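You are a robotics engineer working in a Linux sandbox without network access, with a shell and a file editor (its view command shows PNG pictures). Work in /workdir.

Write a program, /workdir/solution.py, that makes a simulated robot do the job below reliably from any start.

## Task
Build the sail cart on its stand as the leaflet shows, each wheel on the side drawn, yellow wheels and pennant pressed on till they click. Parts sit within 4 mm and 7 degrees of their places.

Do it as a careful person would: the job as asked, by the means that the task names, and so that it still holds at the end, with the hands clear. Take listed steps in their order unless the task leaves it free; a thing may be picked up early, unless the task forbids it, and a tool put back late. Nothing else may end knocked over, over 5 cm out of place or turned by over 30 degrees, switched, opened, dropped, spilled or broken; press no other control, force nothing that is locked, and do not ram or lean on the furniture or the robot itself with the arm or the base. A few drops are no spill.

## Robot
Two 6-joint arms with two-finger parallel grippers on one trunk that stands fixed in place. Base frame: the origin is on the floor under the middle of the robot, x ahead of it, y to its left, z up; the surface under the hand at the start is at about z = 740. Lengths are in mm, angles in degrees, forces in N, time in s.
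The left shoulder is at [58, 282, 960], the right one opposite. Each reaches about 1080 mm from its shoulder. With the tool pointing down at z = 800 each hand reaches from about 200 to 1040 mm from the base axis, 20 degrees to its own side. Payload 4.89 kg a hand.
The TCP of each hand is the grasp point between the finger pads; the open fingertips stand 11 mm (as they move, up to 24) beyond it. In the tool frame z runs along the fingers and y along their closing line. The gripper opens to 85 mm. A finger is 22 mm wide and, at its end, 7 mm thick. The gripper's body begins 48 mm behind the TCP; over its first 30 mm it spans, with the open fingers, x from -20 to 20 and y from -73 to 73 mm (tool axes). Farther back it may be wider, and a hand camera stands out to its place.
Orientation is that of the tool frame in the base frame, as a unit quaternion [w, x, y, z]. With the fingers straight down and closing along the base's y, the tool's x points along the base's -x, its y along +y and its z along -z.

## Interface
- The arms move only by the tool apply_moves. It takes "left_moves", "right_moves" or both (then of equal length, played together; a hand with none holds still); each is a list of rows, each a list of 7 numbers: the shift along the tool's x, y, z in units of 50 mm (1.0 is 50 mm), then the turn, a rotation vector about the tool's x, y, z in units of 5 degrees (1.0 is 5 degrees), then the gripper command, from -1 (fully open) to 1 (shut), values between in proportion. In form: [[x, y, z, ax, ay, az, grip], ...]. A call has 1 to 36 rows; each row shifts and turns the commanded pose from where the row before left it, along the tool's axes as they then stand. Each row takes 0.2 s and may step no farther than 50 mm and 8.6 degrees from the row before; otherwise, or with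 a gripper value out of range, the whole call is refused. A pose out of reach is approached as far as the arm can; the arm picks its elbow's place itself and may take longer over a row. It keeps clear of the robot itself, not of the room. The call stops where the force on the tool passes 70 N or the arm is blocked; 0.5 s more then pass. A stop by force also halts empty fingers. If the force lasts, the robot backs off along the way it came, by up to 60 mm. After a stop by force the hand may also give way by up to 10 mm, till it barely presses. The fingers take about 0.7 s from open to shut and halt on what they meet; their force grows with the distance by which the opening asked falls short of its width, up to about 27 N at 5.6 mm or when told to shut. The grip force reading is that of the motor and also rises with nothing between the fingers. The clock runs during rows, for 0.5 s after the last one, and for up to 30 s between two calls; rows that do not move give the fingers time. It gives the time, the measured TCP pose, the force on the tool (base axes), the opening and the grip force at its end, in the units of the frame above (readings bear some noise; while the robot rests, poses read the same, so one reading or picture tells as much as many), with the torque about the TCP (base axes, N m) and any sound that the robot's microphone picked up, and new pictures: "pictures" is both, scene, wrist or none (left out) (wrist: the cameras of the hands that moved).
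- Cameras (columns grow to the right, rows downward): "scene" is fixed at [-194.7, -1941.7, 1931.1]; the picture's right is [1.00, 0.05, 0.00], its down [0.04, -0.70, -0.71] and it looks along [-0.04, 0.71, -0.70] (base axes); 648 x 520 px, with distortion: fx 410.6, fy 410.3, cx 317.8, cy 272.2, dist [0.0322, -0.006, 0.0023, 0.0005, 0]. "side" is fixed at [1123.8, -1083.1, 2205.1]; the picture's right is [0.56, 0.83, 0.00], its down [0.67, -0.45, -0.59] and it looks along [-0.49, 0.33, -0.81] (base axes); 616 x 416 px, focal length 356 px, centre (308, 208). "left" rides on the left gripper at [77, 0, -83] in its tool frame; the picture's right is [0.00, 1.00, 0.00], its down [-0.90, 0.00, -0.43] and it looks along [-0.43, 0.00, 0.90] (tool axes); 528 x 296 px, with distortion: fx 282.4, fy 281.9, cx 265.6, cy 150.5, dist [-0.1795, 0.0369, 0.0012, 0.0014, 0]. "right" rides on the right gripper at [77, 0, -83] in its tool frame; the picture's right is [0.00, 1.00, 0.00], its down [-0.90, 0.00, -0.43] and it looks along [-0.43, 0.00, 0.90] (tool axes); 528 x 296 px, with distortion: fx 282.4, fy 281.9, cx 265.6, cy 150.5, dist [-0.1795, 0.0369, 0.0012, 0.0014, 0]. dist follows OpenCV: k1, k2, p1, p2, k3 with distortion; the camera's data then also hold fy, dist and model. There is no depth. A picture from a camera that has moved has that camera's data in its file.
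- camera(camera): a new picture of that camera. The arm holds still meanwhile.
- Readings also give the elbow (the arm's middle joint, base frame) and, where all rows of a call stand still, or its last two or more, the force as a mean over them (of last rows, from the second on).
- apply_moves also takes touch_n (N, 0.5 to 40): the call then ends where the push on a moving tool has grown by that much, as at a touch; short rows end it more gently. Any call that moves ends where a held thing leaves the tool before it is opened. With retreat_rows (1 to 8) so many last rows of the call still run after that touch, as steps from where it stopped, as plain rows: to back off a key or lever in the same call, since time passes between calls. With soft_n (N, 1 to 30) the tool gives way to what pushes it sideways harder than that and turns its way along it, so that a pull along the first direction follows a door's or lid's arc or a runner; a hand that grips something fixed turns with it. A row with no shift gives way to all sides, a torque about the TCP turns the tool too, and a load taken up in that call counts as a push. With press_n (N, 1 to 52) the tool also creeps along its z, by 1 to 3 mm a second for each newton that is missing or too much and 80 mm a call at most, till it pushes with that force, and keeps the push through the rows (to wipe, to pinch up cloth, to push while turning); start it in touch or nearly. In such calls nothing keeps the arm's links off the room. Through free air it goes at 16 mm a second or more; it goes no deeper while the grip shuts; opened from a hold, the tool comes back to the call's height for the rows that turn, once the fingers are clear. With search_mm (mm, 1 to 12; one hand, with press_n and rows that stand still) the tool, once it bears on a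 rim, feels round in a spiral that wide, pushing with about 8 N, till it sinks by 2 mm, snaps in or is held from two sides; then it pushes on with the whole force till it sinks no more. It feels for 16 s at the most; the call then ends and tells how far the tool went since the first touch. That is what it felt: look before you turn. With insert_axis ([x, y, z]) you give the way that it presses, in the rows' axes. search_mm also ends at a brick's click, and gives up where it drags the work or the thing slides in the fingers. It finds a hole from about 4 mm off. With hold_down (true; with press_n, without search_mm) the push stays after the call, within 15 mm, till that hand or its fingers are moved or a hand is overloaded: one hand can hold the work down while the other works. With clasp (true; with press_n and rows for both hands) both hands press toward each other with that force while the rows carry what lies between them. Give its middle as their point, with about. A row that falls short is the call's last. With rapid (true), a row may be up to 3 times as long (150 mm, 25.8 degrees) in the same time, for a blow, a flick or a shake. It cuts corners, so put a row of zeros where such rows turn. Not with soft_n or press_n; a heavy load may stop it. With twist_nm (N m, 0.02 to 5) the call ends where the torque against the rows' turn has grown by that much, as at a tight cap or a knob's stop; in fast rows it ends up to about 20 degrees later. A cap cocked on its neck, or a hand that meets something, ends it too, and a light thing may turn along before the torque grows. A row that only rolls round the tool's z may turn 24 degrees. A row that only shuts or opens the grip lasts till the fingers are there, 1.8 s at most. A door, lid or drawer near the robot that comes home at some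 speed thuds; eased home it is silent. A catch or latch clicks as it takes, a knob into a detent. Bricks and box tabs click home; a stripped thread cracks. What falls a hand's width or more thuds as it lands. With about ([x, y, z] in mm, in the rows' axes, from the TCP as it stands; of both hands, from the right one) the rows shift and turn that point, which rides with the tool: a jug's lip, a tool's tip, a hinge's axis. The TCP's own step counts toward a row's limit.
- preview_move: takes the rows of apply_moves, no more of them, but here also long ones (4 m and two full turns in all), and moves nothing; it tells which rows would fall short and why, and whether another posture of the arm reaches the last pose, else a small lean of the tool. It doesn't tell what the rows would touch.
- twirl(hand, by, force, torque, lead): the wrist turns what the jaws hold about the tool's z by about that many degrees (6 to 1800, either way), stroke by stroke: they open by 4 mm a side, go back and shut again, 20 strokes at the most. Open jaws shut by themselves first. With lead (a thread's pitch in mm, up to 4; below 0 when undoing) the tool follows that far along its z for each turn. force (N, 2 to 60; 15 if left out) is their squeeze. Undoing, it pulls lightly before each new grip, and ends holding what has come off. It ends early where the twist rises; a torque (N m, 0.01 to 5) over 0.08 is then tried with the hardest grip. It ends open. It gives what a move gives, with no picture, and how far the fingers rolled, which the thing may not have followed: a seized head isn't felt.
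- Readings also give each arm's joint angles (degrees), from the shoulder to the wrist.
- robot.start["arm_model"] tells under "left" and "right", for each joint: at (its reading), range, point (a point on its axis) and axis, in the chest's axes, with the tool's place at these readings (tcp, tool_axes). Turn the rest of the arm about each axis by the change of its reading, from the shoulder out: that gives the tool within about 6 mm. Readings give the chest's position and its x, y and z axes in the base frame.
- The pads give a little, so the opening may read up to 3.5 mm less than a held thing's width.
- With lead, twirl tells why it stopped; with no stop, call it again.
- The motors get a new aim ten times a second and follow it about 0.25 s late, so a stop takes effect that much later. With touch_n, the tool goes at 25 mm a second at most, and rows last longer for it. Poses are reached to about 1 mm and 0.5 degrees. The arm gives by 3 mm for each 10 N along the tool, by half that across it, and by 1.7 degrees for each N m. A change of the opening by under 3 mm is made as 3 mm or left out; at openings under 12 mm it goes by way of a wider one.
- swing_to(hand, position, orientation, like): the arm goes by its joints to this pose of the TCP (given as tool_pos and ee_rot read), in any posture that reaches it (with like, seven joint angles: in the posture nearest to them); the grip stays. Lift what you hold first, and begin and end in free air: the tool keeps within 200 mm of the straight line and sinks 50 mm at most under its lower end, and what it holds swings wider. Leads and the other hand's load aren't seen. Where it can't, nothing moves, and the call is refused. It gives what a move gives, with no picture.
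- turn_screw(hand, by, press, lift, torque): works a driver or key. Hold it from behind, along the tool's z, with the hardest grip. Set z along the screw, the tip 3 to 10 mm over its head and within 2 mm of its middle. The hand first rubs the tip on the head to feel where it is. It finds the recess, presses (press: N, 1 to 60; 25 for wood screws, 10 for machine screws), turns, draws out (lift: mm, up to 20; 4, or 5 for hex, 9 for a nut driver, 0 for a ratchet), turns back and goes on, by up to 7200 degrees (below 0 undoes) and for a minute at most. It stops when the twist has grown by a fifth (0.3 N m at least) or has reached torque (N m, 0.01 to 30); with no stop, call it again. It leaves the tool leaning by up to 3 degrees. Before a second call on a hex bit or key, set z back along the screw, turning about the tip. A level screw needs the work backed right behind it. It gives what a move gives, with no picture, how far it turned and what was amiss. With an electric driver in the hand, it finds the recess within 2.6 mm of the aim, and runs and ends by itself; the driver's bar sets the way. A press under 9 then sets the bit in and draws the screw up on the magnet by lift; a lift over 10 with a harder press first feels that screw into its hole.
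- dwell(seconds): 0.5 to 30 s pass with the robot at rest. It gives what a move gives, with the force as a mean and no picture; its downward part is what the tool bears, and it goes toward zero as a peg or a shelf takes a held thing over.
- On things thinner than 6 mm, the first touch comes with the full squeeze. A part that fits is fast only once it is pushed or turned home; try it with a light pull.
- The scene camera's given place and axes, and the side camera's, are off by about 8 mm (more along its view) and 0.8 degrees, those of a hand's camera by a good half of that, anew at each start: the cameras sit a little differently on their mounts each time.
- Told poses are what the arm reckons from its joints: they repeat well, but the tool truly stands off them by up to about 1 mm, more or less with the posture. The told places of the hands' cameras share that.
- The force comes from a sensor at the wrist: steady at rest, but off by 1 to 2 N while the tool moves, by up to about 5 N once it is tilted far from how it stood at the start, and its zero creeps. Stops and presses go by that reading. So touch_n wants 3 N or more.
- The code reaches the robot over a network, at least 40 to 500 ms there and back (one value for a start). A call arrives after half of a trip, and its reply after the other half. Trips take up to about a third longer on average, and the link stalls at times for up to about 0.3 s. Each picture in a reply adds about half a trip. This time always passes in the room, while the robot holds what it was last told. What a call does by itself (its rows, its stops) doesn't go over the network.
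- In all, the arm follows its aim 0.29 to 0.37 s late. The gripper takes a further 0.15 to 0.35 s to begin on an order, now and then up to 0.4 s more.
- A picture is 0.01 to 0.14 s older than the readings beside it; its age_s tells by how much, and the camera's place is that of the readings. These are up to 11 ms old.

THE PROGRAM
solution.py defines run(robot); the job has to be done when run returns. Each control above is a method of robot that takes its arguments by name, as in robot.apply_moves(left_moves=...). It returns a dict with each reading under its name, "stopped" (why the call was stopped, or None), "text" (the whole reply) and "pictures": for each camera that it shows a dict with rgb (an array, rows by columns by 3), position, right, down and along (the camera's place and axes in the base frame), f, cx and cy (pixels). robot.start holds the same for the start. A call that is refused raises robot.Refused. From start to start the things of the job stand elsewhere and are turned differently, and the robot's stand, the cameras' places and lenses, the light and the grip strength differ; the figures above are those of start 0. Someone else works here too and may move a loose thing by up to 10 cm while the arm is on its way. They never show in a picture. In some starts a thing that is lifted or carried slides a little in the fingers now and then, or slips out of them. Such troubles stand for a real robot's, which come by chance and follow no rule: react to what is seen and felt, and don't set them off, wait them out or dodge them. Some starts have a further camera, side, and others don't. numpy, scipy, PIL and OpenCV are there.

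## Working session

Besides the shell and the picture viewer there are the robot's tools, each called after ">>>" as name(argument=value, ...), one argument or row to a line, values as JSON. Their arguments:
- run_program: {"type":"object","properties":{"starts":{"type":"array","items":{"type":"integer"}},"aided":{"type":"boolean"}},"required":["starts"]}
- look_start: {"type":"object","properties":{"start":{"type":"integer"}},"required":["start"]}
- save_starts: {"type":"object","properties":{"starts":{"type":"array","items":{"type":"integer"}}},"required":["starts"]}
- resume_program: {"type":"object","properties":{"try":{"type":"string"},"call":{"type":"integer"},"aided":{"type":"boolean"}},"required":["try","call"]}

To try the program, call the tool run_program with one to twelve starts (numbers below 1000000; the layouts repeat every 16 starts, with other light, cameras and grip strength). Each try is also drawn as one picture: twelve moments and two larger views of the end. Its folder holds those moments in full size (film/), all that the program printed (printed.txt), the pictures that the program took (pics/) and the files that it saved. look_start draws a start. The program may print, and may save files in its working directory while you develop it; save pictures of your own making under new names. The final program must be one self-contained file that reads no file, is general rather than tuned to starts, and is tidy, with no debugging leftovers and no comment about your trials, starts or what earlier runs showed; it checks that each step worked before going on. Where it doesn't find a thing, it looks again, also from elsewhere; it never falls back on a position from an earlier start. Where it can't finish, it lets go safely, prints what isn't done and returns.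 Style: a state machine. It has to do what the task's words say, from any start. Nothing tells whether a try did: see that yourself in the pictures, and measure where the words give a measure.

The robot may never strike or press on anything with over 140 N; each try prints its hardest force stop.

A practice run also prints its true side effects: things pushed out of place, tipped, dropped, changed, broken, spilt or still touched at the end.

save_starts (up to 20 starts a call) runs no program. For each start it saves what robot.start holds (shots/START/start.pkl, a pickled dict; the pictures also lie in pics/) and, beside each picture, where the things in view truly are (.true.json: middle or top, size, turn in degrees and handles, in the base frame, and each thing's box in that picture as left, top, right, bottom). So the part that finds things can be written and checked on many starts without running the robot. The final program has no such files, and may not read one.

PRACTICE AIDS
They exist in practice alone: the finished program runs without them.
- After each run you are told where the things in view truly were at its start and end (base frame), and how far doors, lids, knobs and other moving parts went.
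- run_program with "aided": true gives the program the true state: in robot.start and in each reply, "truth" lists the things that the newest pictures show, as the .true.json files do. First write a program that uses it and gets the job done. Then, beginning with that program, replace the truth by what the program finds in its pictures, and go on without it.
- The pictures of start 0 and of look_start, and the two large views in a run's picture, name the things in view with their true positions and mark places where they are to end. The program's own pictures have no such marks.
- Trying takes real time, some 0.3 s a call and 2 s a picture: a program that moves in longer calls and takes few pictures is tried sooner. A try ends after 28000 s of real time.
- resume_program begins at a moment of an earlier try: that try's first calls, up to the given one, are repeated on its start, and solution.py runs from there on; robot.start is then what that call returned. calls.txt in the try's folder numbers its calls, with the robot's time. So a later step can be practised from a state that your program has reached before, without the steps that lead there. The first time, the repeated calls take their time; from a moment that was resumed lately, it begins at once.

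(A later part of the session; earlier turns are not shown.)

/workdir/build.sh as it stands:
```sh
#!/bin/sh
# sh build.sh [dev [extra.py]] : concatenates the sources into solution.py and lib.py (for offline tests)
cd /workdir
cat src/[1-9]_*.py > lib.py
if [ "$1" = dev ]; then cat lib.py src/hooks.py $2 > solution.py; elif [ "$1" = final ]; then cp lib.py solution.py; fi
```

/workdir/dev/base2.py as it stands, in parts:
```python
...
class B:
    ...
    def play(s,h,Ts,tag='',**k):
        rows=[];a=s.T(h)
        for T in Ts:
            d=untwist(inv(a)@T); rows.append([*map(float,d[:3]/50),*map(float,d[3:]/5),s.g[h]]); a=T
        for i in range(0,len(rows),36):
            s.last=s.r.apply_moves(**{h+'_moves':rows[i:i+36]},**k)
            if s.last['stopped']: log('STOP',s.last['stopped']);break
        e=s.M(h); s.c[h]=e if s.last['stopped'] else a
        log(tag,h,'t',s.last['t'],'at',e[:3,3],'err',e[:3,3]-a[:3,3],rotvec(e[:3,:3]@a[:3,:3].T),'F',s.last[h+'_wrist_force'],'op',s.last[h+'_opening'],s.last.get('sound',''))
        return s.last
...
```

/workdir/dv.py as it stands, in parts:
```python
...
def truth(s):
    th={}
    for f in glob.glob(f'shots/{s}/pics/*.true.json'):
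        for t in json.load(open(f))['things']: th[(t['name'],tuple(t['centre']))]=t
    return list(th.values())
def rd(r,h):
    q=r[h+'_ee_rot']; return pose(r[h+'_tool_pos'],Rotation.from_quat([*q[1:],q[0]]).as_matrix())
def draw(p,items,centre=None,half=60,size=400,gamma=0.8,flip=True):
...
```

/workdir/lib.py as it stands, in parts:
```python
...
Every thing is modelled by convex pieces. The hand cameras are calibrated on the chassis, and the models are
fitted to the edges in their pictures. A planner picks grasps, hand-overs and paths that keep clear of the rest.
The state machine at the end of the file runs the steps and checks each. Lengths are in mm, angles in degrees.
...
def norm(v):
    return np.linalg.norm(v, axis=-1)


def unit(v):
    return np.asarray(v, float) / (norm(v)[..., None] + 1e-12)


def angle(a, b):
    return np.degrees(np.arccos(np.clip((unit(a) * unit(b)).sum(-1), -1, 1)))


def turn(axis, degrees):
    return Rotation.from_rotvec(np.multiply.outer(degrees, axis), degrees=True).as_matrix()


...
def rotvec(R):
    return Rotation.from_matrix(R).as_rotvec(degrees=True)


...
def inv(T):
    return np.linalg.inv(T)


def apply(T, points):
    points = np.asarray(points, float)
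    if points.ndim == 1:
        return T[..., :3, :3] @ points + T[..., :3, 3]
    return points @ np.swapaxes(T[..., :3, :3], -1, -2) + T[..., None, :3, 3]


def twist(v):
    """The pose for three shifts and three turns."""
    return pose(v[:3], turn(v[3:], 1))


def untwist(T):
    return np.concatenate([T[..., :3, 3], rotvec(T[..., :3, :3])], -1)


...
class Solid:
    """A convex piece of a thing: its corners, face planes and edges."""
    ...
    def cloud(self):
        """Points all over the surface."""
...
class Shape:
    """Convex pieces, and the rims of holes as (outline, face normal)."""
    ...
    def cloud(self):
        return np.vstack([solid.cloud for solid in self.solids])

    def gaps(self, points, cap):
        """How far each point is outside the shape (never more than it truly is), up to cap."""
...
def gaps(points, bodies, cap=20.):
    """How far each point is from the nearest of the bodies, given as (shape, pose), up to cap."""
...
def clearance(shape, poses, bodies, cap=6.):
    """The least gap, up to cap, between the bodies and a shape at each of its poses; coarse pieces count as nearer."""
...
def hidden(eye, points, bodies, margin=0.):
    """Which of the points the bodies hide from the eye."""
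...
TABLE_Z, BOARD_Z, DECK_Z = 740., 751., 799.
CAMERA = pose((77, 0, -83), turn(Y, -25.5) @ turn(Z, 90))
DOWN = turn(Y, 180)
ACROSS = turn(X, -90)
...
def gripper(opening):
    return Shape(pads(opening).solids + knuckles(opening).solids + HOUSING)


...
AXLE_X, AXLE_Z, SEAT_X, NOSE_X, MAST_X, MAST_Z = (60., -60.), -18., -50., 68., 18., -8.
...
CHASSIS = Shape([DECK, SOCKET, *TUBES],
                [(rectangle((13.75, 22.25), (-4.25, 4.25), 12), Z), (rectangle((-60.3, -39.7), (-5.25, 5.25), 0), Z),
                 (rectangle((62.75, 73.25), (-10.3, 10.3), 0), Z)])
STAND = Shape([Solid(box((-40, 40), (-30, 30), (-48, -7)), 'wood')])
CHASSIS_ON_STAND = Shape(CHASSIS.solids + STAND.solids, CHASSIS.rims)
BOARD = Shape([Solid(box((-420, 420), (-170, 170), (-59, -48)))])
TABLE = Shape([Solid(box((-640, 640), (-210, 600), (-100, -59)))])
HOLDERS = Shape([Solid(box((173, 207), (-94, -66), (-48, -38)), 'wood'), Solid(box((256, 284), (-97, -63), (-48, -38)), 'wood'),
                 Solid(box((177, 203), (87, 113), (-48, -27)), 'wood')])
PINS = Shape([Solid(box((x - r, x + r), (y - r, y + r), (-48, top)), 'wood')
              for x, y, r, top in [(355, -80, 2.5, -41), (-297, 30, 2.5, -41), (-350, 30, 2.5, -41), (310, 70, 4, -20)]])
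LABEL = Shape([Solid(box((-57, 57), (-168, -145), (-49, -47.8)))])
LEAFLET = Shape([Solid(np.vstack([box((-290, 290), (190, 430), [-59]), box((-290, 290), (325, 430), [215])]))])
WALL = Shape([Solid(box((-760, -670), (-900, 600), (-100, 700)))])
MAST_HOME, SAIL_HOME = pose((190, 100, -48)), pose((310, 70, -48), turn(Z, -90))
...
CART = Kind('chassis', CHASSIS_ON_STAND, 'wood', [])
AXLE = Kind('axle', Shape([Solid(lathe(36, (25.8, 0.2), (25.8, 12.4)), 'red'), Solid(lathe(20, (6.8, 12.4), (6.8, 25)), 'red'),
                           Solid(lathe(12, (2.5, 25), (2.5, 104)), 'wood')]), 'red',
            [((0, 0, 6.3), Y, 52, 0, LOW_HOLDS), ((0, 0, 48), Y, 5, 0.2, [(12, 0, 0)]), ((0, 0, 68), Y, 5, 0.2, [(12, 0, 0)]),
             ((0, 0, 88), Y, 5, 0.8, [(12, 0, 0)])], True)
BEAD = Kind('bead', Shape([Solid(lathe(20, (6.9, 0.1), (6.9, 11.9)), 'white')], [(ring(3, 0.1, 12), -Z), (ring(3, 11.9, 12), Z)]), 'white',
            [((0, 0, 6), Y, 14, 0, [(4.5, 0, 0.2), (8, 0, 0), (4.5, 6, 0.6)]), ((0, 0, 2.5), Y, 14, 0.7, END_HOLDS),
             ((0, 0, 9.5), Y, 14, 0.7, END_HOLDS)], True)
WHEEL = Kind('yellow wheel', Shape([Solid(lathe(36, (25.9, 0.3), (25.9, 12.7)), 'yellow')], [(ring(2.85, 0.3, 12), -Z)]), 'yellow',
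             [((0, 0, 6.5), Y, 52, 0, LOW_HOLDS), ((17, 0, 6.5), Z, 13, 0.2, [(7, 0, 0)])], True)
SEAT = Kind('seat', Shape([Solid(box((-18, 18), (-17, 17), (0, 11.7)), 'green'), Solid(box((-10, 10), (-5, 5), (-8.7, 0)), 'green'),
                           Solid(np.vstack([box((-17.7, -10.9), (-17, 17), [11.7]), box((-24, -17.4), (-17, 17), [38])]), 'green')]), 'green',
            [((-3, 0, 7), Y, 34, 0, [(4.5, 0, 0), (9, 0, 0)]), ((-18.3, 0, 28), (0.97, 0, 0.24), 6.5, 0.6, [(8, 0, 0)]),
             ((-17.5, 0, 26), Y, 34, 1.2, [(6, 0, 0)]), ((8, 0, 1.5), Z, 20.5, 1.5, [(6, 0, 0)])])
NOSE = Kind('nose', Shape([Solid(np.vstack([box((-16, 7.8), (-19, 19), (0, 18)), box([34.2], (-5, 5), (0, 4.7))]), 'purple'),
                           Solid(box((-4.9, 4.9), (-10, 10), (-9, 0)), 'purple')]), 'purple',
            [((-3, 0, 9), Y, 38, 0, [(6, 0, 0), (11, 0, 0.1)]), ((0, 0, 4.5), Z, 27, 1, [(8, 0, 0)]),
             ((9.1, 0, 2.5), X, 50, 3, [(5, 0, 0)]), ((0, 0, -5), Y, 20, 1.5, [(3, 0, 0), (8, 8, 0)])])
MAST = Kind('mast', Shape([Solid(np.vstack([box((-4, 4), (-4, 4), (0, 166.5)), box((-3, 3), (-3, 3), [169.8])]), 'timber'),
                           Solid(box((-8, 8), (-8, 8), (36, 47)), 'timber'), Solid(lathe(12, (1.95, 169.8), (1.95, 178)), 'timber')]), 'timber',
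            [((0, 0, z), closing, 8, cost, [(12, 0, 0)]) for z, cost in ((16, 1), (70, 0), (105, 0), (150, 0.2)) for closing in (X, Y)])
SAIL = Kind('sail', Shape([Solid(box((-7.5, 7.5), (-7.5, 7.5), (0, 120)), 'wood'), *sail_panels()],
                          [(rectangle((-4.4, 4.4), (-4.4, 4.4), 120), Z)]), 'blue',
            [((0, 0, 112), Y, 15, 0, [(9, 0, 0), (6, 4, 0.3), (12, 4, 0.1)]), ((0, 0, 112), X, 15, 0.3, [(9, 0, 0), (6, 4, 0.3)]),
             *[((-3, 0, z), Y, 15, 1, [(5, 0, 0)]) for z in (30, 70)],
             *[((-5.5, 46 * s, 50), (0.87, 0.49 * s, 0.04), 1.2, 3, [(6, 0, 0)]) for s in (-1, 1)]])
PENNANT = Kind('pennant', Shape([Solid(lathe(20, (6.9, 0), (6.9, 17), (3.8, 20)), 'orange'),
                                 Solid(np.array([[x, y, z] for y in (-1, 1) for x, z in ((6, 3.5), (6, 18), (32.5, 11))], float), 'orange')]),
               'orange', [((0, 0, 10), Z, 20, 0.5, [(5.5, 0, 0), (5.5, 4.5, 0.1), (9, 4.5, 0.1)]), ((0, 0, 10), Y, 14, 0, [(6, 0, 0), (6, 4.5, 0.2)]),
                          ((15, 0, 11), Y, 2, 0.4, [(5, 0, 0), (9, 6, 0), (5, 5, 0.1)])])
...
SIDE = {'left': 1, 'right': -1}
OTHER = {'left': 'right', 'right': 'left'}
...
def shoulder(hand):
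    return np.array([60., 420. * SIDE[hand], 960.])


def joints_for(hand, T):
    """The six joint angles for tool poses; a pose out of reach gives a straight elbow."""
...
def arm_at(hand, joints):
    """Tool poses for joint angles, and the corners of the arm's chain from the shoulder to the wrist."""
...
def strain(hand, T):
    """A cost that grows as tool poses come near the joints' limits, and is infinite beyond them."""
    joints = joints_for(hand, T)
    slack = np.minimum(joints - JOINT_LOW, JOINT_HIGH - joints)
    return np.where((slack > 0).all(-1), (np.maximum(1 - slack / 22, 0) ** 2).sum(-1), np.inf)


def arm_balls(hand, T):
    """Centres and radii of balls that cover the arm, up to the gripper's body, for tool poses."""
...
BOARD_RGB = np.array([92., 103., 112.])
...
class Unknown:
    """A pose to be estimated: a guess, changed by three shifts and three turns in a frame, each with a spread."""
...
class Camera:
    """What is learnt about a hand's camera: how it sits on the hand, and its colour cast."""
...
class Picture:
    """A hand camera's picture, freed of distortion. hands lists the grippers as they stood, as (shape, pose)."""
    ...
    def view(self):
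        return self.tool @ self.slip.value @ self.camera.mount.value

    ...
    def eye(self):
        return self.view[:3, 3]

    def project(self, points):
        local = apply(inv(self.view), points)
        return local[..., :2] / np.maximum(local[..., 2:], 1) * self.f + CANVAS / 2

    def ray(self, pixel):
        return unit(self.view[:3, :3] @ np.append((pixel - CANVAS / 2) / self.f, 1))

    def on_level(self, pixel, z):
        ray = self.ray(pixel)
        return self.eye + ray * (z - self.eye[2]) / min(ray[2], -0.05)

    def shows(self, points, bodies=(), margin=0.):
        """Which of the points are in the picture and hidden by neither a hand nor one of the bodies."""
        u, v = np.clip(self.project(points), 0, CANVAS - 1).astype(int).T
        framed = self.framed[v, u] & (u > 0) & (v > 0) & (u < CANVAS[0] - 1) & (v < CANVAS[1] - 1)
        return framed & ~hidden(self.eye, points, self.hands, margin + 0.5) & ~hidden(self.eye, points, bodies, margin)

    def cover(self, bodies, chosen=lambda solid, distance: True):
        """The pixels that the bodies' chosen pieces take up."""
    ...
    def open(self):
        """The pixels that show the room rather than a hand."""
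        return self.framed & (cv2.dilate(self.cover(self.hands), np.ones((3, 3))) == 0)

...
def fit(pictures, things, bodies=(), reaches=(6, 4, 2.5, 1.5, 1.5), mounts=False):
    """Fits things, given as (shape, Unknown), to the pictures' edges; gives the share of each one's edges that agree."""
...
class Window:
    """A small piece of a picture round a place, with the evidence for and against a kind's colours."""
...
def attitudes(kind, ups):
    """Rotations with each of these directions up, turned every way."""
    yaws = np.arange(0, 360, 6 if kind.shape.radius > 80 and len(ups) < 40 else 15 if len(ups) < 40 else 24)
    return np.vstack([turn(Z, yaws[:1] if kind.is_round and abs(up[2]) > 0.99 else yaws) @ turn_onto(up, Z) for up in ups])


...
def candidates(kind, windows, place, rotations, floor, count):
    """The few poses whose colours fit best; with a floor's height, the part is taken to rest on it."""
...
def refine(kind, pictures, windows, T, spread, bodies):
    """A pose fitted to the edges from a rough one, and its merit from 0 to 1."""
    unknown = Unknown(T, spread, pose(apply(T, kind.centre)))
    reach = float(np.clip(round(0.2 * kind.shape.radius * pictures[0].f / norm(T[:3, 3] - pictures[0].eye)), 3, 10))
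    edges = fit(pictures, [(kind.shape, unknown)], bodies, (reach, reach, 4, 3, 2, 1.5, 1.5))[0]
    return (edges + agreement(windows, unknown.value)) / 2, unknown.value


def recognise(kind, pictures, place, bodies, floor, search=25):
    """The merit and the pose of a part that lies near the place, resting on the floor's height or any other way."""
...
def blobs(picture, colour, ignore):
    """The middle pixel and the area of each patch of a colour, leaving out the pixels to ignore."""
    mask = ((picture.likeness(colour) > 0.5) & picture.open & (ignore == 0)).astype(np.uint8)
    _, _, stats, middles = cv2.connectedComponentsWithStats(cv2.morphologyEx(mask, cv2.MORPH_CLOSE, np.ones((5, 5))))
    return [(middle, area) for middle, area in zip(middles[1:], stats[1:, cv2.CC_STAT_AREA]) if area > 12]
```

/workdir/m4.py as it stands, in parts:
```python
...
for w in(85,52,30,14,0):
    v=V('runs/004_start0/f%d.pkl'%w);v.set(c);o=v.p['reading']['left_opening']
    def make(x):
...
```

```bash
cd /workdir; cat > src/5_world.py <<'E'


# ---------------------------------------------------------------- what is where, and the ways between

class Trouble(Exception):
    """A step went otherwise than planned; the state machine looks again and goes on from there."""


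class Part:
    """A part, with its goal in the cart's frame. Its place is in the frame of its carrier: the room, a hand or the cart."""

    def __init__(self, kind, goal):
        self.kind, self.goal, self.carrier, self.place, self.last_seen = kind, goal, None, None, None

    @property
    def pose(self):
        return self.place if self.carrier is None or self.place is None else self.carrier.pose @ self.place

    @property
    def centre(self):
        return apply(self.pose, self.kind.centre)

    def put(self, T, carrier=None):
        self.carrier, self.place = carrier, T if carrier is None else inv(carrier.pose) @ T
        self.last_seen = self.centre

    def lose(self):
        self.last_seen = self.last_seen if self.place is None else self.centre
        self.carrier = self.place = None


class Hand:
    """A hand: its measured pose, the pose and the grip it was last told, and its camera."""

    def __init__(self, name, reading):
        self.name, self.camera, self.order = name, Camera(), -1.
        self.home = pose((380, 480 * SIDE[name], 1080), DOWN)
        self.read(reading)
        self.aim = self.pose

    def read(self, reading):
        w, *xyz = reading[self.name + '_ee_rot']
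        self.pose = pose(reading[self.name + '_tool_pos'], Rotation.from_quat([*xyz, w]).as_matrix())
        self.opening, self.force = reading[self.name + '_opening'], np.array(reading[self.name + '_wrist_force'])

    @property
    def shape(self):
        return gripper(round(np.clip(self.opening, 0, 85)))


class Cart:
    """The chassis, which lies loose on its stand, and the stand's own pose."""

    def __init__(self, T):
        self.pose = self.stand = T


def line(A, B, count):
    """Poses from just after A to B, moving and turning evenly."""
    s = np.linspace(0, 1, count + 1)[1:]
    return pose(A[:3, 3] + np.outer(s, B[:3, 3] - A[:3, 3]), A[:3, :3] @ turn(rotvec(A[:3, :3].T @ B[:3, :3]), s))


def leg(hand, A, B, stride):
    """Rows from A to B, straight in position; a wide turn goes the way that the joints would take it."""
    joints = joints_for(hand.name, np.stack([A, B]))
    length, swing = norm(B[:3, 3] - A[:3, 3]), norm(rotvec(A[:3, :3].T @ B[:3, :3]))
    count = int(max(length / stride, swing / 7, np.abs(joints[1] - joints[0]).max() / 9)) + 1
    poses = line(A, B, count)
    while swing > 30 or abs(joints[1, 5] - joints[0, 5]) > 150:
        poses = line(A, B, count)
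        poses[:-1, :3, :3] = arm_at(hand.name, np.linspace(*joints, count + 1)[1:-1])[0][:, :3, :3]
        if norm(untwist(inv(np.vstack([[A], poses[:-1]])) @ poses)[:, 3:]).max() < 8:
            break
        count += 2
    return poses


def moved(T, shift):
    return pose(T[..., :3, 3] + shift, T[..., :3, :3])


def backed(T, distance):
    """Tool poses drawn back along the fingers."""
    return T @ pose(np.multiply.outer(distance, -Z))


UNSEEN = Shape([Solid(box((-640, 640), (-210, 300), (-59, 64)))])
SIGHTS = np.array([turn(Z, around) @ turn(X, 180 - tilt) @ turn(Z, roll) for tilt in (0, 18, 33, 47, 60, 72, 82)
                   for around in np.arange(0, 360, 18 if tilt else 360) for roll in np.arange(0, 360, 24)])


class World:
    """The hands, the cart and the parts; tells what is in the way and plans paths and views."""

    def __init__(self, start):
        self.hands = self.left, self.right = [Hand(name, start) for name in SIDE]
        self.cart, self.surveyed = None, False
        self.parts = [Part(kind, pose((x, y, AXLE_Z), ACROSS)) for kind, y in ((AXLE, -53.5), (BEAD, 28.5), (WHEEL, 41)) for x in AXLE_X]
        self.parts += [Part(SEAT, pose((SEAT_X, 0, 0))), Part(NOSE, pose((NOSE_X, 0, 0)))]
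        self.parts += [Part(kind, pose((MAST_X, 0, MAST_Z + z))) for kind, z in ((MAST, 0), (SAIL, 47), (PENNANT, 170))]

    def other(self, hand):
        return self.right if hand is self.left else self.left

    def held(self, hand):
        return next((part for part in self.parts if part.carrier is hand), None)

    def things(self, *but):
        """The bodies that stand on the board, save the given parts (or the cart)."""
        found = [(shape, self.cart.stand) for shape in (HOLDERS, PINS, STAND)]
        found += [(CHASSIS, self.cart.pose)] * (self.cart not in but)
        return found + [(part.kind.shape, part.pose) for part in self.parts if part.place is not None and part not in but]

    def obstacles(self, *but):
        room = [BOARD, TABLE, LEAFLET, WALL] + [UNSEEN] * (not self.surveyed)
        homes = [(MAST.shape, self.cart.stand @ MAST_HOME), (SAIL.shape, self.cart.stand @ SAIL_HOME)] * (not self.surveyed)
        return [(shape, self.cart.stand) for shape in room] + homes + self.things(*but)

    def floor(self, place):
        x, y, _ = np.abs(apply(inv(self.cart.stand), place))
        return BOARD_Z if x < 420 and y < 170 else TABLE_Z

    def room(self, hand, poses, shape, bodies, load=None, beside=None):
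        """The least gap at each tool pose between the bodies and the gripper, its arm and its load, given as (shape, grip).

        beside is the other arm's (tool pose, gripper), if it counts.
        """
        least = np.where(np.isfinite(strain(hand.name, poses)), 6., -9.)
        balls, radii = arm_balls(hand.name, poses)
        least = np.minimum(least, (gaps(balls, bodies, 80) - radii).min(1) - 6)
        if beside:
            theirs, their_radii = arm_balls(OTHER[hand.name], beside[0])
            least = np.minimum(least, (norm(balls[:, :, None] - theirs) - radii[:, None] - their_radii).min((1, 2)) - 20)
            least = np.minimum(least, (gaps(balls, [beside[::-1]], 90) - radii).min(1) - 15)
            least = np.minimum(least, (gaps(apply(inv(poses), theirs), [(shape, np.eye(4))], 90) - their_radii).min(1) - 15)
            bodies = [*bodies, beside[::-1]]
        for mover, offset in [(shape, np.eye(4))] + [load] * bool(load):
            left = least > -3
            least[left] = np.minimum(least[left], clearance(mover, poses[left] @ offset, bodies))
        return least

    def room_now(self, hand, poses):
        """The gaps for a hand as it is, with its load, and with the other arm where it stands."""
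        part, other = self.held(hand), self.other(hand)
        return self.room(hand, poses, hand.shape, self.obstacles(part), part and (part.kind.shape, part.place), (other.pose, other.shape))

    def route(self, hand, goal):
        """Rows that take the hand to the goal through free air, as low as may be; None if there is no way."""
        start, stride = hand.aim, 30 if self.held(hand) else 45
        ends = self.room_now(hand, np.stack([start, goal]))
        margin, known = min(5, ends.min() - 0.5), {}
        if ends[1] < 0:
            return None

        def rows(A, B):
            key = A.tobytes() + B.tobytes()
            if key not in known:
                poses = leg(hand, A, B, stride)
                fine = np.vstack([line(a, b, 3) for a, b in zip([A, *poses], poses)])
                smooth = np.abs(np.diff(joints_for(hand.name, fine), axis=0)).max() < 12
                free = smooth and self.room_now(hand, poses).min() > margin and self.room_now(hand, fine).min() > margin
                known[key] = [*poses, B] if free else None
            return known[key]

        def raised(T, z):
            return moved(T, Z * max(z - T[2, 3], 0))

        low = min(start[2, 3], goal[2, 3])
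        ways = [[]] + [[raised(start, low + rise), raised(goal, low + rise)] for rise in (25, 60, 100, 150, 210, 280)]
        for rise in (0, 60, 150, 260):
            A, B = raised(backed(start, 40), low + rise), raised(backed(goal, 40), low + rise)
            half = leg(hand, A, B, 20)
            half = half[len(half) // 2]
            for shift in ((0, 0, 80), (-120, 0, 30), (-60, 130 * SIDE[hand.name], 60), (-220, 100 * SIDE[hand.name], 120)):
                ways.append([backed(start, 40), A, moved(half, shift), B, backed(goal, 40)])
            ways += [[A, pose(A[:3, 3], B[:3, :3]), B], [A, pose(B[:3, 3], A[:3, :3]), B], [A, hand.home, B]]
        for way in ways:
            stops, path = [start, *way, goal], []
            for A, B in zip(stops, stops[1:]):
                if not np.allclose(A, B):
                    if rows(A, B) is None:
                        break
                    path += rows(A, B)
            else:
                return path

    def way_to_view(self, hand, points, subjects, wish, distances):
        """Rows to a pose from which the hand's camera sees the points; wish gives camera poses their cost."""
        mount, target = hand.camera.mount.value, (points.min(0) + points.max(0)) / 2
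        views = np.vstack([pose(target - SIGHTS[:, :, 2] * distance, SIGHTS @ turn(X, -7)) for distance in distances])
        tools = views @ inv(mount)
        travel = np.abs(joints_for(hand.name, tools) - joints_for(hand.name, hand.aim))
        cost = wish(views) + strain(hand.name, tools) + travel @ (1, 1, 1, 1, 1, 0.5) / 500
        other = self.other(hand)
        bodies = [*self.things(*subjects), (other.shape, other.pose)]
        own = [(hand.shape, np.eye(4))] + [(part.kind.shape, part.place) for part in self.parts if part.carrier is hand]
        order = np.argsort(cost)[:np.isfinite(cost).sum()]
        blocked, ranked = {}, []
        for batch in np.array_split(order, len(order) // 100 + 1):
            if ranked and len(batch) and cost[batch[0]] > min(ranked)[0] and len(ranked) > 8:
                break
            for i in batch[self.room_now(hand, tools[batch]) > 5] if len(batch) else ():
                key = views[i, :3, 3].round().tobytes()
                if key not in blocked:
                    blocked[key] = hidden(views[i, :3, 3], points, bodies)
                local = apply(inv(views[i]), points)
                unseen = blocked[key] | (np.abs(local[:, :2]) > local[:, 2:] * (0.95, 0.5)).any(1)
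                unseen |= hidden(mount[:3, 3], apply(mount, local), own)
                ranked.append((cost[i] + 6 * unseen.mean(), i))
        for _, i in sorted(ranked)[:10]:
            path = self.route(hand, tools[i])
            if path is not None:
                return path


def novelty(target, pictures, axis=None):
    """A wish for views that tell most about the target's place (across the axis) beyond what the pictures tell."""
    def evidence(eyes):
        sight = unit(target - eyes)
        return (np.eye(3) - sight[..., None] * sight[..., None, :]) * (170 / norm(target - eyes))[..., None, None] ** 2

    known = sum((evidence(picture.eye) for picture in pictures), 0.08 * np.eye(3))
    matters = np.eye(3) if axis is None else np.eye(3) - 0.9 * np.outer(axis, axis)
    return lambda views: 2 * np.log(np.trace(matters @ inv(known + evidence(views[:, :3, 3])), axis1=1, axis2=2))
E
cat > src/6_rig.py <<'E'


# ---------------------------------------------------------------- moving and looking

class Rig(World):
    """The robot in its world: plays paths, works the fingers, takes pictures and keeps track of the parts."""

    def __init__(self, robot):
        super().__init__(robot.start)
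        self.robot = robot

    def call(self, paths, **options):
        """One call of apply_moves that takes the hands through these poses; gives the reply."""
        moves = {}
        for hand, poses in paths.items():
            steps = untwist(inv(np.array([hand.aim, *poses[:-1]])) @ np.array(poses)) / (50, 50, 50, 5, 5, 5)
            moves[hand.name + '_moves'] = [[*step, hand.order] for step in steps.tolist()]
        reply = self.robot.apply_moves(**moves, **options)
        for hand in self.hands:
            hand.read(reply)
            if hand in paths:
                hand.aim = hand.pose if reply['stopped'] else paths[hand][-1]
        if 'left the tool' in (reply['stopped'] or ''):
            for hand in paths:
                if self.held(hand) and (len(paths) == 1 or hand.name + ' hand' in reply['stopped']):
                    self.held(hand).lose()
            raise Trouble('a part left the fingers')
        return reply

    def play(self, hand, poses):
        """Moves the hand through poses in free air."""
        poses = [*poses, poses[-1]] if len(poses) else []
        for i in range(0, len(poses), 36):
            stopped = self.call({hand: poses[i:i + 36]})['stopped']
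            if stopped:
                raise Trouble(stopped)
        if norm(hand.pose[:3, 3] - hand.aim[:3, 3]) > 2.5:
            hand.aim = hand.pose

    def slide(self, hand, goal, stride=15.):
        """Moves the hand straight to the goal."""
        self.play(hand, leg(hand, hand.aim, goal, stride))

    def travel(self, hand, goal):
        path = self.route(hand, goal)
        if path is None:
            raise Trouble(f'no free way for the {hand.name} hand')
        self.play(hand, path)

    def go_home(self, hand):
        if norm(hand.aim[:3, 3] - hand.home[:3, 3]) > 5:
            self.travel(hand, hand.home)

    def fingers(self, hand, opening):
        order = float(np.clip(1 - 2 * opening / 85, -1, 1))
        if order != hand.order:
            hand.order = order
            self.call({hand: [hand.aim]})

    def snap(self, hand, data=None):
        data = data or self.robot.camera(camera=hand.name)['pictures'][hand.name]
        return Picture(data, hand.camera, [(h.shape, h.pose) for h in self.hands])

    def look(self, hand, points, subjects, wish, distances=(160, 200, 260)):
        """A picture of the points from the best place that the hand can get to; None if there is none."""
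        path = self.way_to_view(hand, points, subjects, wish, distances)
        if path is not None:
            self.play(hand, path)
            return self.snap(hand)

    def find_cart(self, pictures):
        """The chassis' pose from pictures of cameras not yet calibrated; None if it isn't in them."""
        best, found = 0.7, None
        for picture in pictures:
            for pixel, area in sorted(blobs(picture, 'wood', 0), key=lambda blob: -blob[1])[:3]:
                place = picture.on_level(pixel, DECK_Z - 10)
                if area * (norm(place - picture.eye) / picture.f) ** 2 > 2500:
                    windows = [Window(picture, CART, place, 60, [])]
                    for T in candidates(CART, windows, place, attitudes(CART, [Z]), BOARD_Z, 3):
                        merit, T = refine(CART, [picture], windows, T, (15, 15, 3, 1, 1, 10), [])
                        if merit > best:
                            best, found = merit, pose((*T[:2, 3], DECK_Z), turn(Z, rotvec(T[:3, :3])[2]))
        return found

    def calibrate(self):
        """Views the chassis from all sides with both cameras, and fits its pose and the cameras' mounts."""
        pictures = []
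        for hand in self.hands:
            self.go_home(self.other(hand))
            own = []
            while len(own) < 5:
                def variety(views):
                    alike = [np.einsum('nij,ij->n', views[:, :3, :3], picture.view[:3, :3]) for picture in own]
                    return np.max(alike, 0) * 0.8 + 1.5 * views[:, 2, 2] if own else 6 * views[:, 2, 2]

                picture = self.look(hand, apply(self.cart.pose, CHASSIS.cloud[::90]), [self.cart], variety, (190, 230))
                if picture is None:
                    raise Trouble('the chassis cannot be viewed')
                own.append(picture)
                if not pictures and len(own) == 1:
                    T = self.find_cart(own)
                    self.cart = self.cart if T is None else Cart(T)
                cart = Unknown(self.cart.stand, (8, 8, 0.7, 0.2, 0.2, 2))
                share = fit(pictures + own, [(CHASSIS_ON_STAND, cart)], (), (14, 10, 6, 4, 2.5, 1.5, 1.5)[2 * (len(own) > 3):], True)[0]
                self.cart = Cart(cart.value)
            if share < 0.55:
                raise Trouble('the cameras could not be calibrated')
            board = apply(self.cart.stand, np.mgrid[-200:200:12, -130:130:12, -48:-47].reshape(3, -1).T)
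            colours = [p.rgb[tuple(p.project(board[p.shows(board, self.things(), 8)]).astype(int).T[::-1])] for p in own]
            correction = BOARD_RGB / np.median(np.vstack(colours), 0)
            hand.camera.gain = hand.camera.gain * correction
            for picture in own:
                picture.rgb, picture.masks = picture.rgb * correction.astype(np.float32), {}
            pictures += own
        return pictures

    def nearer_hand(self, place):
        return min(self.hands, key=lambda hand: norm(place - shoulder(hand.name)))

    def overview(self, place, slant=-Z, distances=(290,)):
        """A wide picture of the board round a place, by the nearer hand that is free."""
        hand = self.nearer_hand(place)
        hand = self.other(hand) if self.held(hand) else hand
        self.go_home(self.other(hand))
        self.fingers(hand, 85)
        points = place + np.mgrid[-200:201:100, -60:61:60, 0:1].reshape(3, -1).T @ self.cart.stand[:3, :3].T
        return self.look(hand, points, [self.cart, *self.parts], lambda views: angle(views[:, :3, 2], slant) / 15, distances)

    def best_pictures(self, kind, place, pictures, bodies):
        """Up to three of the pictures that show a place well and from different sides."""
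        points = place + box(*[(-1, 1)] * 3) * min(kind.shape.radius / 2, 20) * (1, 1, 0.3)
        shares = {picture: picture.shows(points, bodies).mean() for picture in pictures}
        chosen, pictures = [], [picture for picture in pictures if shares[picture] > 0.4]
        while pictures and len(chosen) < 3:
            wish = novelty(place, chosen)
            chosen.append(min(pictures, key=lambda picture: wish(picture.view[None])[0] - 3 * shares[picture]))
            pictures.remove(chosen[-1])
        return chosen

    def sightings(self, kind, pictures):
        """Places on the table where the pictures show a kind's colour that nothing known explains, the likeliest first."""
        usual = sum(solid.volume for solid in kind.shape.solids if solid.colour == kind.colour) ** (2 / 3) * 1.5
        usual, places = 5000 if kind is SAIL else usual, []
        for picture in pictures:
            alike = {kind.colour, 'wood', 'timber', 'brown'} | ({None} if kind is BEAD else set())
            explained = picture.cover([*self.things(), (LABEL, self.cart.stand)], lambda solid, _: solid.colour in alike)
            for pixel, area in blobs(picture, kind.colour, cv2.dilate(explained, np.ones((7, 7)))):
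                place = picture.on_level(pixel, BOARD_Z + 8)
                size = area * (norm(place - picture.eye) / picture.f) ** 2 * (picture.ray(pixel) @ picture.view[:3, 2]) ** 3
                near = gaps(place, [(TABLE, self.cart.stand)], 30) < 22 and gaps(place + 40 * Z, [(LEAFLET, self.cart.stand)]) > 0
                if near and 0.15 < size / usual < 4:
                    places.append((place, 1 / (1 + np.log(size / usual) ** 2)))
        groups = []
        while places:
            close = [[(q, w) for q, w in places if norm(p - q) < 10 + kind.shape.radius / 2] for p, _ in places]
            members, weights = zip(*max(close, key=lambda group: sum(w for _, w in group)))
            groups.append(np.average(members, 0, weights))
            places = [(p, w) for p, w in places if not any(p is q for q in members)]
        return groups

    def identify(self, pictures):
        """Finds the missing parts in the pictures, as far as they show."""
        for kind, home in (SAIL, SAIL_HOME), (MAST, MAST_HOME):
            part, T = next(part for part in self.parts if part.kind is kind), self.cart.stand @ home
            chosen = self.best_pictures(kind, apply(T, kind.centre), pictures, self.things()) if part.place is None else []
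            if chosen:
                windows = [Window(picture, kind, apply(T, kind.centre), 10, self.things()) for picture in chosen]
                merit, T = refine(kind, chosen, windows, T, (3, 3, 1, 2, 2, 6), self.things())
                if merit > 0.6:
                    part.put(T)
        for kind in SAIL, AXLE, WHEEL, SEAT, NOSE, MAST, PENNANT, BEAD:
            missing = [part for part in self.parts if part.kind is kind and part.place is None]
            for place in self.sightings(kind, pictures)[:5] if missing else ():
                chosen = self.best_pictures(kind, place, pictures, self.things())
                if missing and chosen:
                    merit, T = recognise(kind, chosen, place, self.things(), self.floor(place))
                    if merit > 0.6 and clearance(kind.shape, T[None], self.things())[0] > -3:
                        missing.pop().put(T)
E
cat > src/hooks.py <<'E'


# ---------------------------------------------------------------- development hooks
import pickle, time, traceback
np.set_printoptions(precision=2, suppress=True, linewidth=220)
LOG = open('log.txt', 'w')
T0 = time.time()
STATE = {'n': 0, 'calls': 0, 't': 0}


def log(*a):
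    __import__('builtins').print(f"[{STATE['calls']} t{STATE['t']:.0f} w{time.time() - T0:.0f}]", *a, file=LOG, flush=True)


def show(T):
    return 'None' if T is None else f'{T[:3, 3].round(1)} z{T[:3, 2].round(2)} x{T[:3, 0].round(2)}'


def dump_world(self):
    return dict(cart=None if self.cart is None else (self.cart.pose, self.cart.stand), surveyed=self.surveyed,
                parts=[(p.place, None if p.carrier is None else getattr(p.carrier, 'name', 'cart'), p.last_seen, p.goal) for p in self.parts],
                hands=[(h.pose, h.aim, h.opening, h.order, h.camera.mount.change.copy(), h.camera.gain) for h in self.hands])


_snap, _call = Rig.snap, Rig.call


def snap(self, hand, data=None):
    if data is None:
        data = self.robot.camera(camera=hand.name)['pictures'][hand.name]
        STATE['calls'] += 1
    p = _snap(self, hand, data)
    p.n = STATE['n']
    data = dict(data)
    data['rgb'] = cv2.imencode('.png', data['rgb'])[1]
    pickle.dump(dict(data=data, hand=hand.name, world=dump_world(self), call=STATE['calls']), open(f'p{p.n:03d}.pkl', 'wb'))
    log('pic', p.n, hand.name)
    STATE['n'] += 1
    return p


def call(self, paths, **options):
    goal = {h: p[-1] for h, p in paths.items()}
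    apply_moves, box = self.robot.apply_moves, {}
    STATE['calls'] += 1
    try:
        box['r'] = _call(self, paths, **options)
        return box['r']
    finally:
        r = box.get('r', {})
        STATE['t'] = r.get('t', STATE['t'])
        for h in paths:
            log('  mv', h.name[0], len(paths[h]), options or '', h.pose[:3, 3], 'err', h.pose[:3, 3] - goal[h][:3, 3],
                round(float(norm(rotvec(h.pose[:3, :3].T @ goal[h][:3, :3]))), 1), 'F', h.force, 'op', h.opening)
        if r.get('stopped') or options or 'sound' in r:
            log('  TEXT', ' | '.join(l for l in r.get('text', '').split('\n') if not l.startswith(('left_', 'right_', 'chest', 't:'))))


Rig.snap, Rig.call = snap, call


def traced(owner, name, brief=lambda r: ''):
    f = owner[name] if isinstance(owner, dict) else getattr(owner, name)

    def g(*a, **k):
        t = time.time()
        r = f(*a, **k)
        log(name, *[getattr(getattr(x, 'kind', x), 'name', '') for x in a if hasattr(getattr(x, 'kind', x), 'name')], brief(r), f'({time.time() - t:.1f}s)')
        return r
    if isinstance(owner, dict):
        owner[name] = g
    else:
        setattr(owner, name, g)


traced(globals(), 'recognise', lambda r: f'{r[0]:.2f} {show(r[1])}')
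traced(World, 'way_to_view', lambda r: None if r is None else len(r))
E
cat > x_survey.py <<'E'


def run(robot):
    rig = Rig(robot)
    try:
        first = [rig.snap(h, robot.start['pictures'][h.name]) for h in rig.hands]
        rig.cart = Cart(rig.find_cart(first))
        log('cart', show(rig.cart.pose))
        pictures = rig.calibrate()
        log('cart', show(rig.cart.pose), [h.camera.mount.change for h in rig.hands], [h.camera.gain for h in rig.hands])
        for x, y in (110, -90), (110, 90), (340, 90), (340, -90), (-150, -90), (-150, 90), (-390, 90), (-390, -90):
            pictures.append(rig.overview(apply(rig.cart.stand, (x, y, -48))))
        rig.identify([p for p in pictures if p])
        for p in rig.parts:
            log(p.kind.name, show(p.pose))
        pickle.dump(dump_world(rig), open('world.pkl', 'wb'))
    except Exception:
        log(traceback.format_exc())
E
sh build.sh dev x_survey.py; cat > fake.py <<'E'
# a kinematic stand-in for the robot, for planner tests
from dv import *
class Fake:
    def __init__(s,st):
        s.start=st; s.T={h:rd(st,h) for h in SIDE}; s.op={h:85. for h in SIDE}; s.rows=0
    def apply_moves(s,**k):
        for h in SIDE:
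            for r in k.get(h+'_moves',[]):
                r=np.array(r); assert norm(r[:3])<=1 and norm(r[3:6])*5<=8.6,r
                s.T[h]=s.T[h]@twist(r[:6]*(50,50,50,5,5,5)); s.op[h]=(1-r[6])*42.5; s.rows+=1
        out={'stopped':None,'text':''}
        for h in SIDE:
            q=Rotation.from_matrix(s.T[h][:3,:3]).as_quat()
            out.update({h+'_tool_pos':s.T[h][:3,3].tolist(),h+'_ee_rot':[q[3],*q[:3]],h+'_opening':s.op[h],h+'_wrist_force':[0,0,0]})
        return out
    def camera(s,camera):
        d=dict(s.start['pictures'][camera]); V=s.T[camera]@CAMERA
        d.update(position=V[:3,3],right=V[:3,0],down=V[:3,1],along=V[:3,2]); return {'pictures':{camera:d}}
E
cat > t3.py <<'E'
from fake import *
import lib
lib.fit=lambda *a,**k:[1]
for s in (0,10,15):
    d=pickle.load(open(f'shots/{s}/start.pkl','rb')); f=Fake(d); rig=Rig(f)
    c=[t['centre'] for t in truth(s) if t['name']=='cart chassis'][0]
    rig.cart=Cart(pose((c[0],c[1],799),turn(Z,-90))); rig.find_cart=lambda p:None
    t=time.time(); P=rig.calibrate(); print(s,time.time()-t,f.rows)
    for x, y in (110, -90), (110, 90), (340, 90), (340, -90), (-150, -90), (-150, 90), (-390, 90), (-390, -90):
        P.append(rig.overview(apply(rig.cart.stand, (x, y, -48))))
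    print(time.time()-t,f.rows)
    for p in P: print(p and (p.eye-(c[0],c[1],751),p.view[:3,2],p.view[:3,0],p.tool[2,3].round()))
E
python3 t3.py
```

```text
0 2.0006768703460693 234
2.756777048110962 421
(array([ -0.8 ,   4.3 , 272.35]), array([ 0.07,  0.1 , -0.99]), array([-0.81,  0.59, -0.  ]), np.float64(920.0))
(array([-22.76, -63.3 , 261.1 ]), array([ 0.04,  0.19, -0.98]), array([ 0.87, -0.49, -0.06]), np.float64(900.0))
(array([-58.3 ,  46.08, 261.1 ]), array([ 0.34, -0.25, -0.91]), array([ 0.59,  0.81, -0.  ]), np.float64(928.0))
(array([ 56.7 ,  46.08, 261.1 ]), array([-0.35, -0.11, -0.93]), array([-0.55, -0.78,  0.29]), np.float64(918.0))
(array([ -0.8 ,   4.3 , 272.35]), array([-0.03,  0.12, -0.99]), array([-0.98, -0.21, -0.  ]), np.float64(920.0))
(array([ -0.8 ,   4.3 , 272.35]), array([-0.07,  0.1 , -0.99]), array([-0.81, -0.59, -0.  ]), np.float64(920.0))
(array([ -0.8 ,   4.3 , 272.35]), array([ 0.09, -0.08, -0.99]), array([0.67, 0.74, 0.  ]), np.float64(920.0))
(array([ 70.27,   4.3 , 261.1 ]), array([-0.38, -0.09, -0.92]), array([ 0.71, -0.67, -0.23]), np.float64(924.0))
(array([-68.4 , -17.66, 261.1 ]), array([ 0.38,  0.17, -0.91]), array([-0.65,  0.75, -0.13]), np.float64(927.0))
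(array([ 66.8 ,  26.26, 261.1 ]), array([-0.41, -0.08, -0.91]), array([-0.09, -0.99,  0.13]), np.float64(927.0))
(array([ -90., -110.,  290.]), array([ 0.12,  0.01, -0.99]), array([-0.1 ,  0.99, -0.  ]), np.float64(938.0))
(array([  90., -110.,  290.]), array([-0.12,  0.01, -0.99]), array([-0.1 , -0.99,  0.  ]), np.float64(938.0))
(array([  37.33, -267.5 ,  275.81]), array([ 0.07, -0.21, -0.97]), array([-0.33, -0.93,  0.18]), np.float64(917.0))
(array([ -90., -340.,  290.]), array([ 0.12,  0.01, -0.99]), array([-0.1 ,  0.99, -0.  ]), np.float64(938.0))
(array([-90., 150., 290.]), array([ 0.12,  0.01, -0.99]), array([-0.1 ,  0.99, -0.  ]), np.float64(938.0))
(array([ 90., 150., 290.]), array([-0.12, -0.04, -0.99]), array([ 0.31, -0.95,  0.  ]), np.float64(938.0))
(array([ 90., 390., 290.]), array([-0.12,  0.01, -0.99]), array([-0.1 , -0.99,  0.  ]), np.float64(938.0))
(array([-90., 390., 290.]), array([-0.12,  0.01, -0.99]), array([-0.1 , -0.99,  0.  ]), np.float64(938.0))
10 1.6429834365844727 230
2.312045097351074 431
(array([ -0.8 ,   4.3 , 272.35]), array([ 0.07,  0.1 , -0.99]), array([-0.81,  0.59, -0.  ]), np.float64(920.0))
(array([ -0.8 , -66.77, 261.1 ]), array([-0.07,  0.21, -0.97]), array([ 0.81, -0.56, -0.18]), np.float64(902.0))
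(array([-58.3 , -37.48, 261.1 ]), array([ 0.35,  0.11, -0.93]), array([0.55, 0.78, 0.29]), np.float64(918.0))
(array([118.34,  43.01, 235.25]), array([-0.61, -0.1 , -0.79]), array([-0.39, -0.83,  0.4 ]), np.float64(917.0))
(array([ 66.8 ,  26.26, 261.1 ]), array([-0.32,  0.02, -0.95]), array([-0.93, -0.19,  0.31]), np.float64(912.0))
(array([ -0.8 ,   4.3 , 272.35]), array([-0.12,  0.01, -0.99]), array([-0.1 , -0.99,  0.  ]), np.float64(920.0))
(array([-126.07,    4.3 ,  235.25]), array([ 0.64, -0.  , -0.77]), array([0., 1., 0.]), np.float64(925.0))
(array([ 21.16, -63.3 , 261.1 ]), array([-0.08,  0.18, -0.98]), array([ 0.99,  0.11, -0.06]), np.float64(900.0))
(array([  -0.8 , -120.97,  235.25]), array([ 0.  ,  0.64, -0.77]), array([-1., -0., -0.]), np.float64(925.0))
(array([-71.87,   4.3 , 261.1 ]), array([ 0.25,  0.11, -0.96]), array([-0.82, -0.5 , -0.27]), np.float64(907.0))
(array([ -90., -110.,  290.]), array([ 0.12,  0.01, -0.99]), array([-0.1 ,  0.99, -0.  ]), np.float64(938.0))
(array([  90., -110.,  290.]), array([-0.12, -0.04, -0.99]), array([ 0.31, -0.95,  0.  ]), np.float64(938.0))
(array([  37.33, -267.5 ,  275.81]), array([ 0.07, -0.21, -0.97]), array([-0.33, -0.93,  0.18]), np.float64(917.0))
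(array([ -90., -340.,  290.]), array([ 0.12,  0.01, -0.99]), array([-0.1 ,  0.99,  0.  ]), np.float64(938.0))
(array([-90., 150., 290.]), array([ 0.12,  0.01, -0.99]), array([-0.1 ,  0.99, -0.  ]), np.float64(938.0))
(array([ 90., 150., 290.]), array([-0.11,  0.06, -0.99]), array([-0.5 , -0.87,  0.  ]), np.float64(938.0))
(array([ 90., 390., 290.]), array([-0.12,  0.01, -0.99]), array([-0.1 , -0.99,  0.  ]), np.float64(938.0))
(array([-90., 390., 290.]), array([-0.12,  0.01, -0.99]), array([-0.1 , -0.99,  0.  ]), np.float64(938.0))
15 2.21354341506958 213
2.823263168334961 301
(array([ -0.8 ,   4.3 , 272.35]), array([ 0.11,  0.06, -0.99]), array([-0.5 ,  0.87, -0.  ]), np.float64(920.0))
(array([ 66.8 , -17.66, 261.1 ]), array([-0.39,  0.03, -0.92]), array([ 0.47, -0.85, -0.23]), np.float64(924.0))
(array([-58.3 , -37.48, 261.1 ]), array([ 0.31,  0.08, -0.95]), array([0.83, 0.47, 0.31]), np.float64(912.0))
(array([ 56.7 ,  46.08, 261.1 ]), array([-0.31, -0.08, -0.95]), array([-0.83, -0.47,  0.31]), np.float64(912.0))
(array([-68.4 ,  26.26, 261.1 ]), array([ 0.32,  0.02, -0.95]), array([-0.93,  0.19, -0.31]), np.float64(912.0))
(array([ -0.8 ,   4.3 , 272.35]), array([-0.03,  0.12, -0.99]), array([-0.98, -0.21,  0.  ]), np.float64(920.0))
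(array([ 66.8 , -17.66, 261.1 ]), array([-0.27, -0.02, -0.96]), array([ 0.94,  0.22, -0.27]), np.float64(907.0))
(array([ 21.16, -63.3 , 261.1 ]), array([ 0.02,  0.32, -0.95]), array([-0.19,  0.93,  0.31]), np.float64(912.0))
(array([ 56.7 ,  46.08, 261.1 ]), array([-0.36, -0.2 , -0.91]), array([ 0.22, -0.97,  0.13]), np.float64(927.0))
(array([ -0.8 ,   4.3 , 272.35]), array([-0.11,  0.06, -0.99]), array([-0.5 , -0.87,  0.  ]), np.float64(920.0))
(array([ -90., -110.,  290.]), array([-0.12,  0.01, -0.99]), array([-0.1 , -0.99,  0.  ]), np.float64(938.0))
(array([  90., -110.,  290.]), array([-0.12,  0.01, -0.99]), array([-0.1 , -0.99,  0.  ]), np.float64(938.0))
(array([  90., -340.,  290.]), array([ 0.12,  0.01, -0.99]), array([-0.1 ,  0.99, -0.  ]), np.float64(938.0))
(array([ -90., -340.,  290.]), array([ 0.12,  0.01, -0.99]), array([-0.1 ,  0.99, -0.  ]), np.float64(938.0))
(array([-90., 150., 290.]), array([ 0.12,  0.01, -0.99]), array([-0.1 ,  0.99,  0.  ]), np.float64(938.0))
(array([ 90., 150., 290.]), array([ 0.12,  0.01, -0.99]), array([-0.1 ,  0.99,  0.  ]), np.float64(938.0))
(array([ 90., 390., 290.]), array([ 0.12,  0.01, -0.99]), array([-0.1 ,  0.99,  0.  ]), np.float64(938.0))
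(array([-90., 390., 290.]), array([ 0.12,  0.01, -0.99]), array([-0.1 ,  0.99,  0.  ]), np.float64(938.0))
numpy/_core/fromnumeric.py:3860: RuntimeWarning: Mean of empty slice.
  return _methods._mean(a, axis=axis, dtype=dtype,
numpy/_core/_methods.py:136: RuntimeWarning: invalid value encountered in divide
  ret = um.true_divide(
```

```bash
cd /workdir; python3 - <<'E'
s=open('src/6_rig.py').read()
s=s.replace("return np.max(alike, 0) * 0.8 + 1.5 * views[:, 2, 2] if own else 6 * views[:, 2, 2]","return np.max(alike, 0) + np.abs(views[:, 2, 2] + 0.7) if own else 6 * views[:, 2, 2]")
open('src/6_rig.py','w').write(s)
E
sh build.sh dev x_survey.py; python3 t3.py 2>/dev/null | head -12
```

```text
0 2.077836036682129 246
2.825894832611084 432
(array([ -0.8 ,   4.3 , 272.35]), array([ 0.07,  0.1 , -0.99]), array([-0.81,  0.59, -0.  ]), np.float64(920.0))
(array([ 72.83, 105.64, 235.25]), array([-0.38, -0.52, -0.77]), array([ 0.81, -0.59,  0.  ]), np.float64(925.0))
(array([-102.14,  -69.33,  235.25]), array([ 0.53,  0.24, -0.81]), array([0.46, 0.72, 0.52]), np.float64(908.0))
(array([118.34, -34.41, 235.25]), array([-0.59,  0.24, -0.77]), array([-0.61, -0.76,  0.22]), np.float64(923.0))
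(array([ -0.8 , 129.57, 235.25]), array([ 0.12, -0.57, -0.81]), array([ 0.31,  0.8 , -0.52]), np.float64(908.0))
(array([ -0.8 ,   4.3 , 272.35]), array([-0.07,  0.1 , -0.99]), array([-0.81, -0.59, -0.  ]), np.float64(920.0))
(array([-119.94,   43.01,  235.25]), array([ 0.59, -0.24, -0.77]), array([0.61, 0.76, 0.22]), np.float64(923.0))
(array([118.34, -34.41, 235.25]), array([-0.58,  0.07, -0.81]), array([ 0.66, -0.54, -0.52]), np.float64(908.0))
(array([  -0.8 , -120.97,  235.25]), array([ 0.09,  0.61, -0.79]), array([-0.67,  0.62,  0.4 ]), np.float64(917.0))
(array([135.29, -94.57, 199.21]), array([-0.68,  0.43, -0.6 ]), array([-0.31, -0.9 , -0.3 ]), np.float64(911.0))
```

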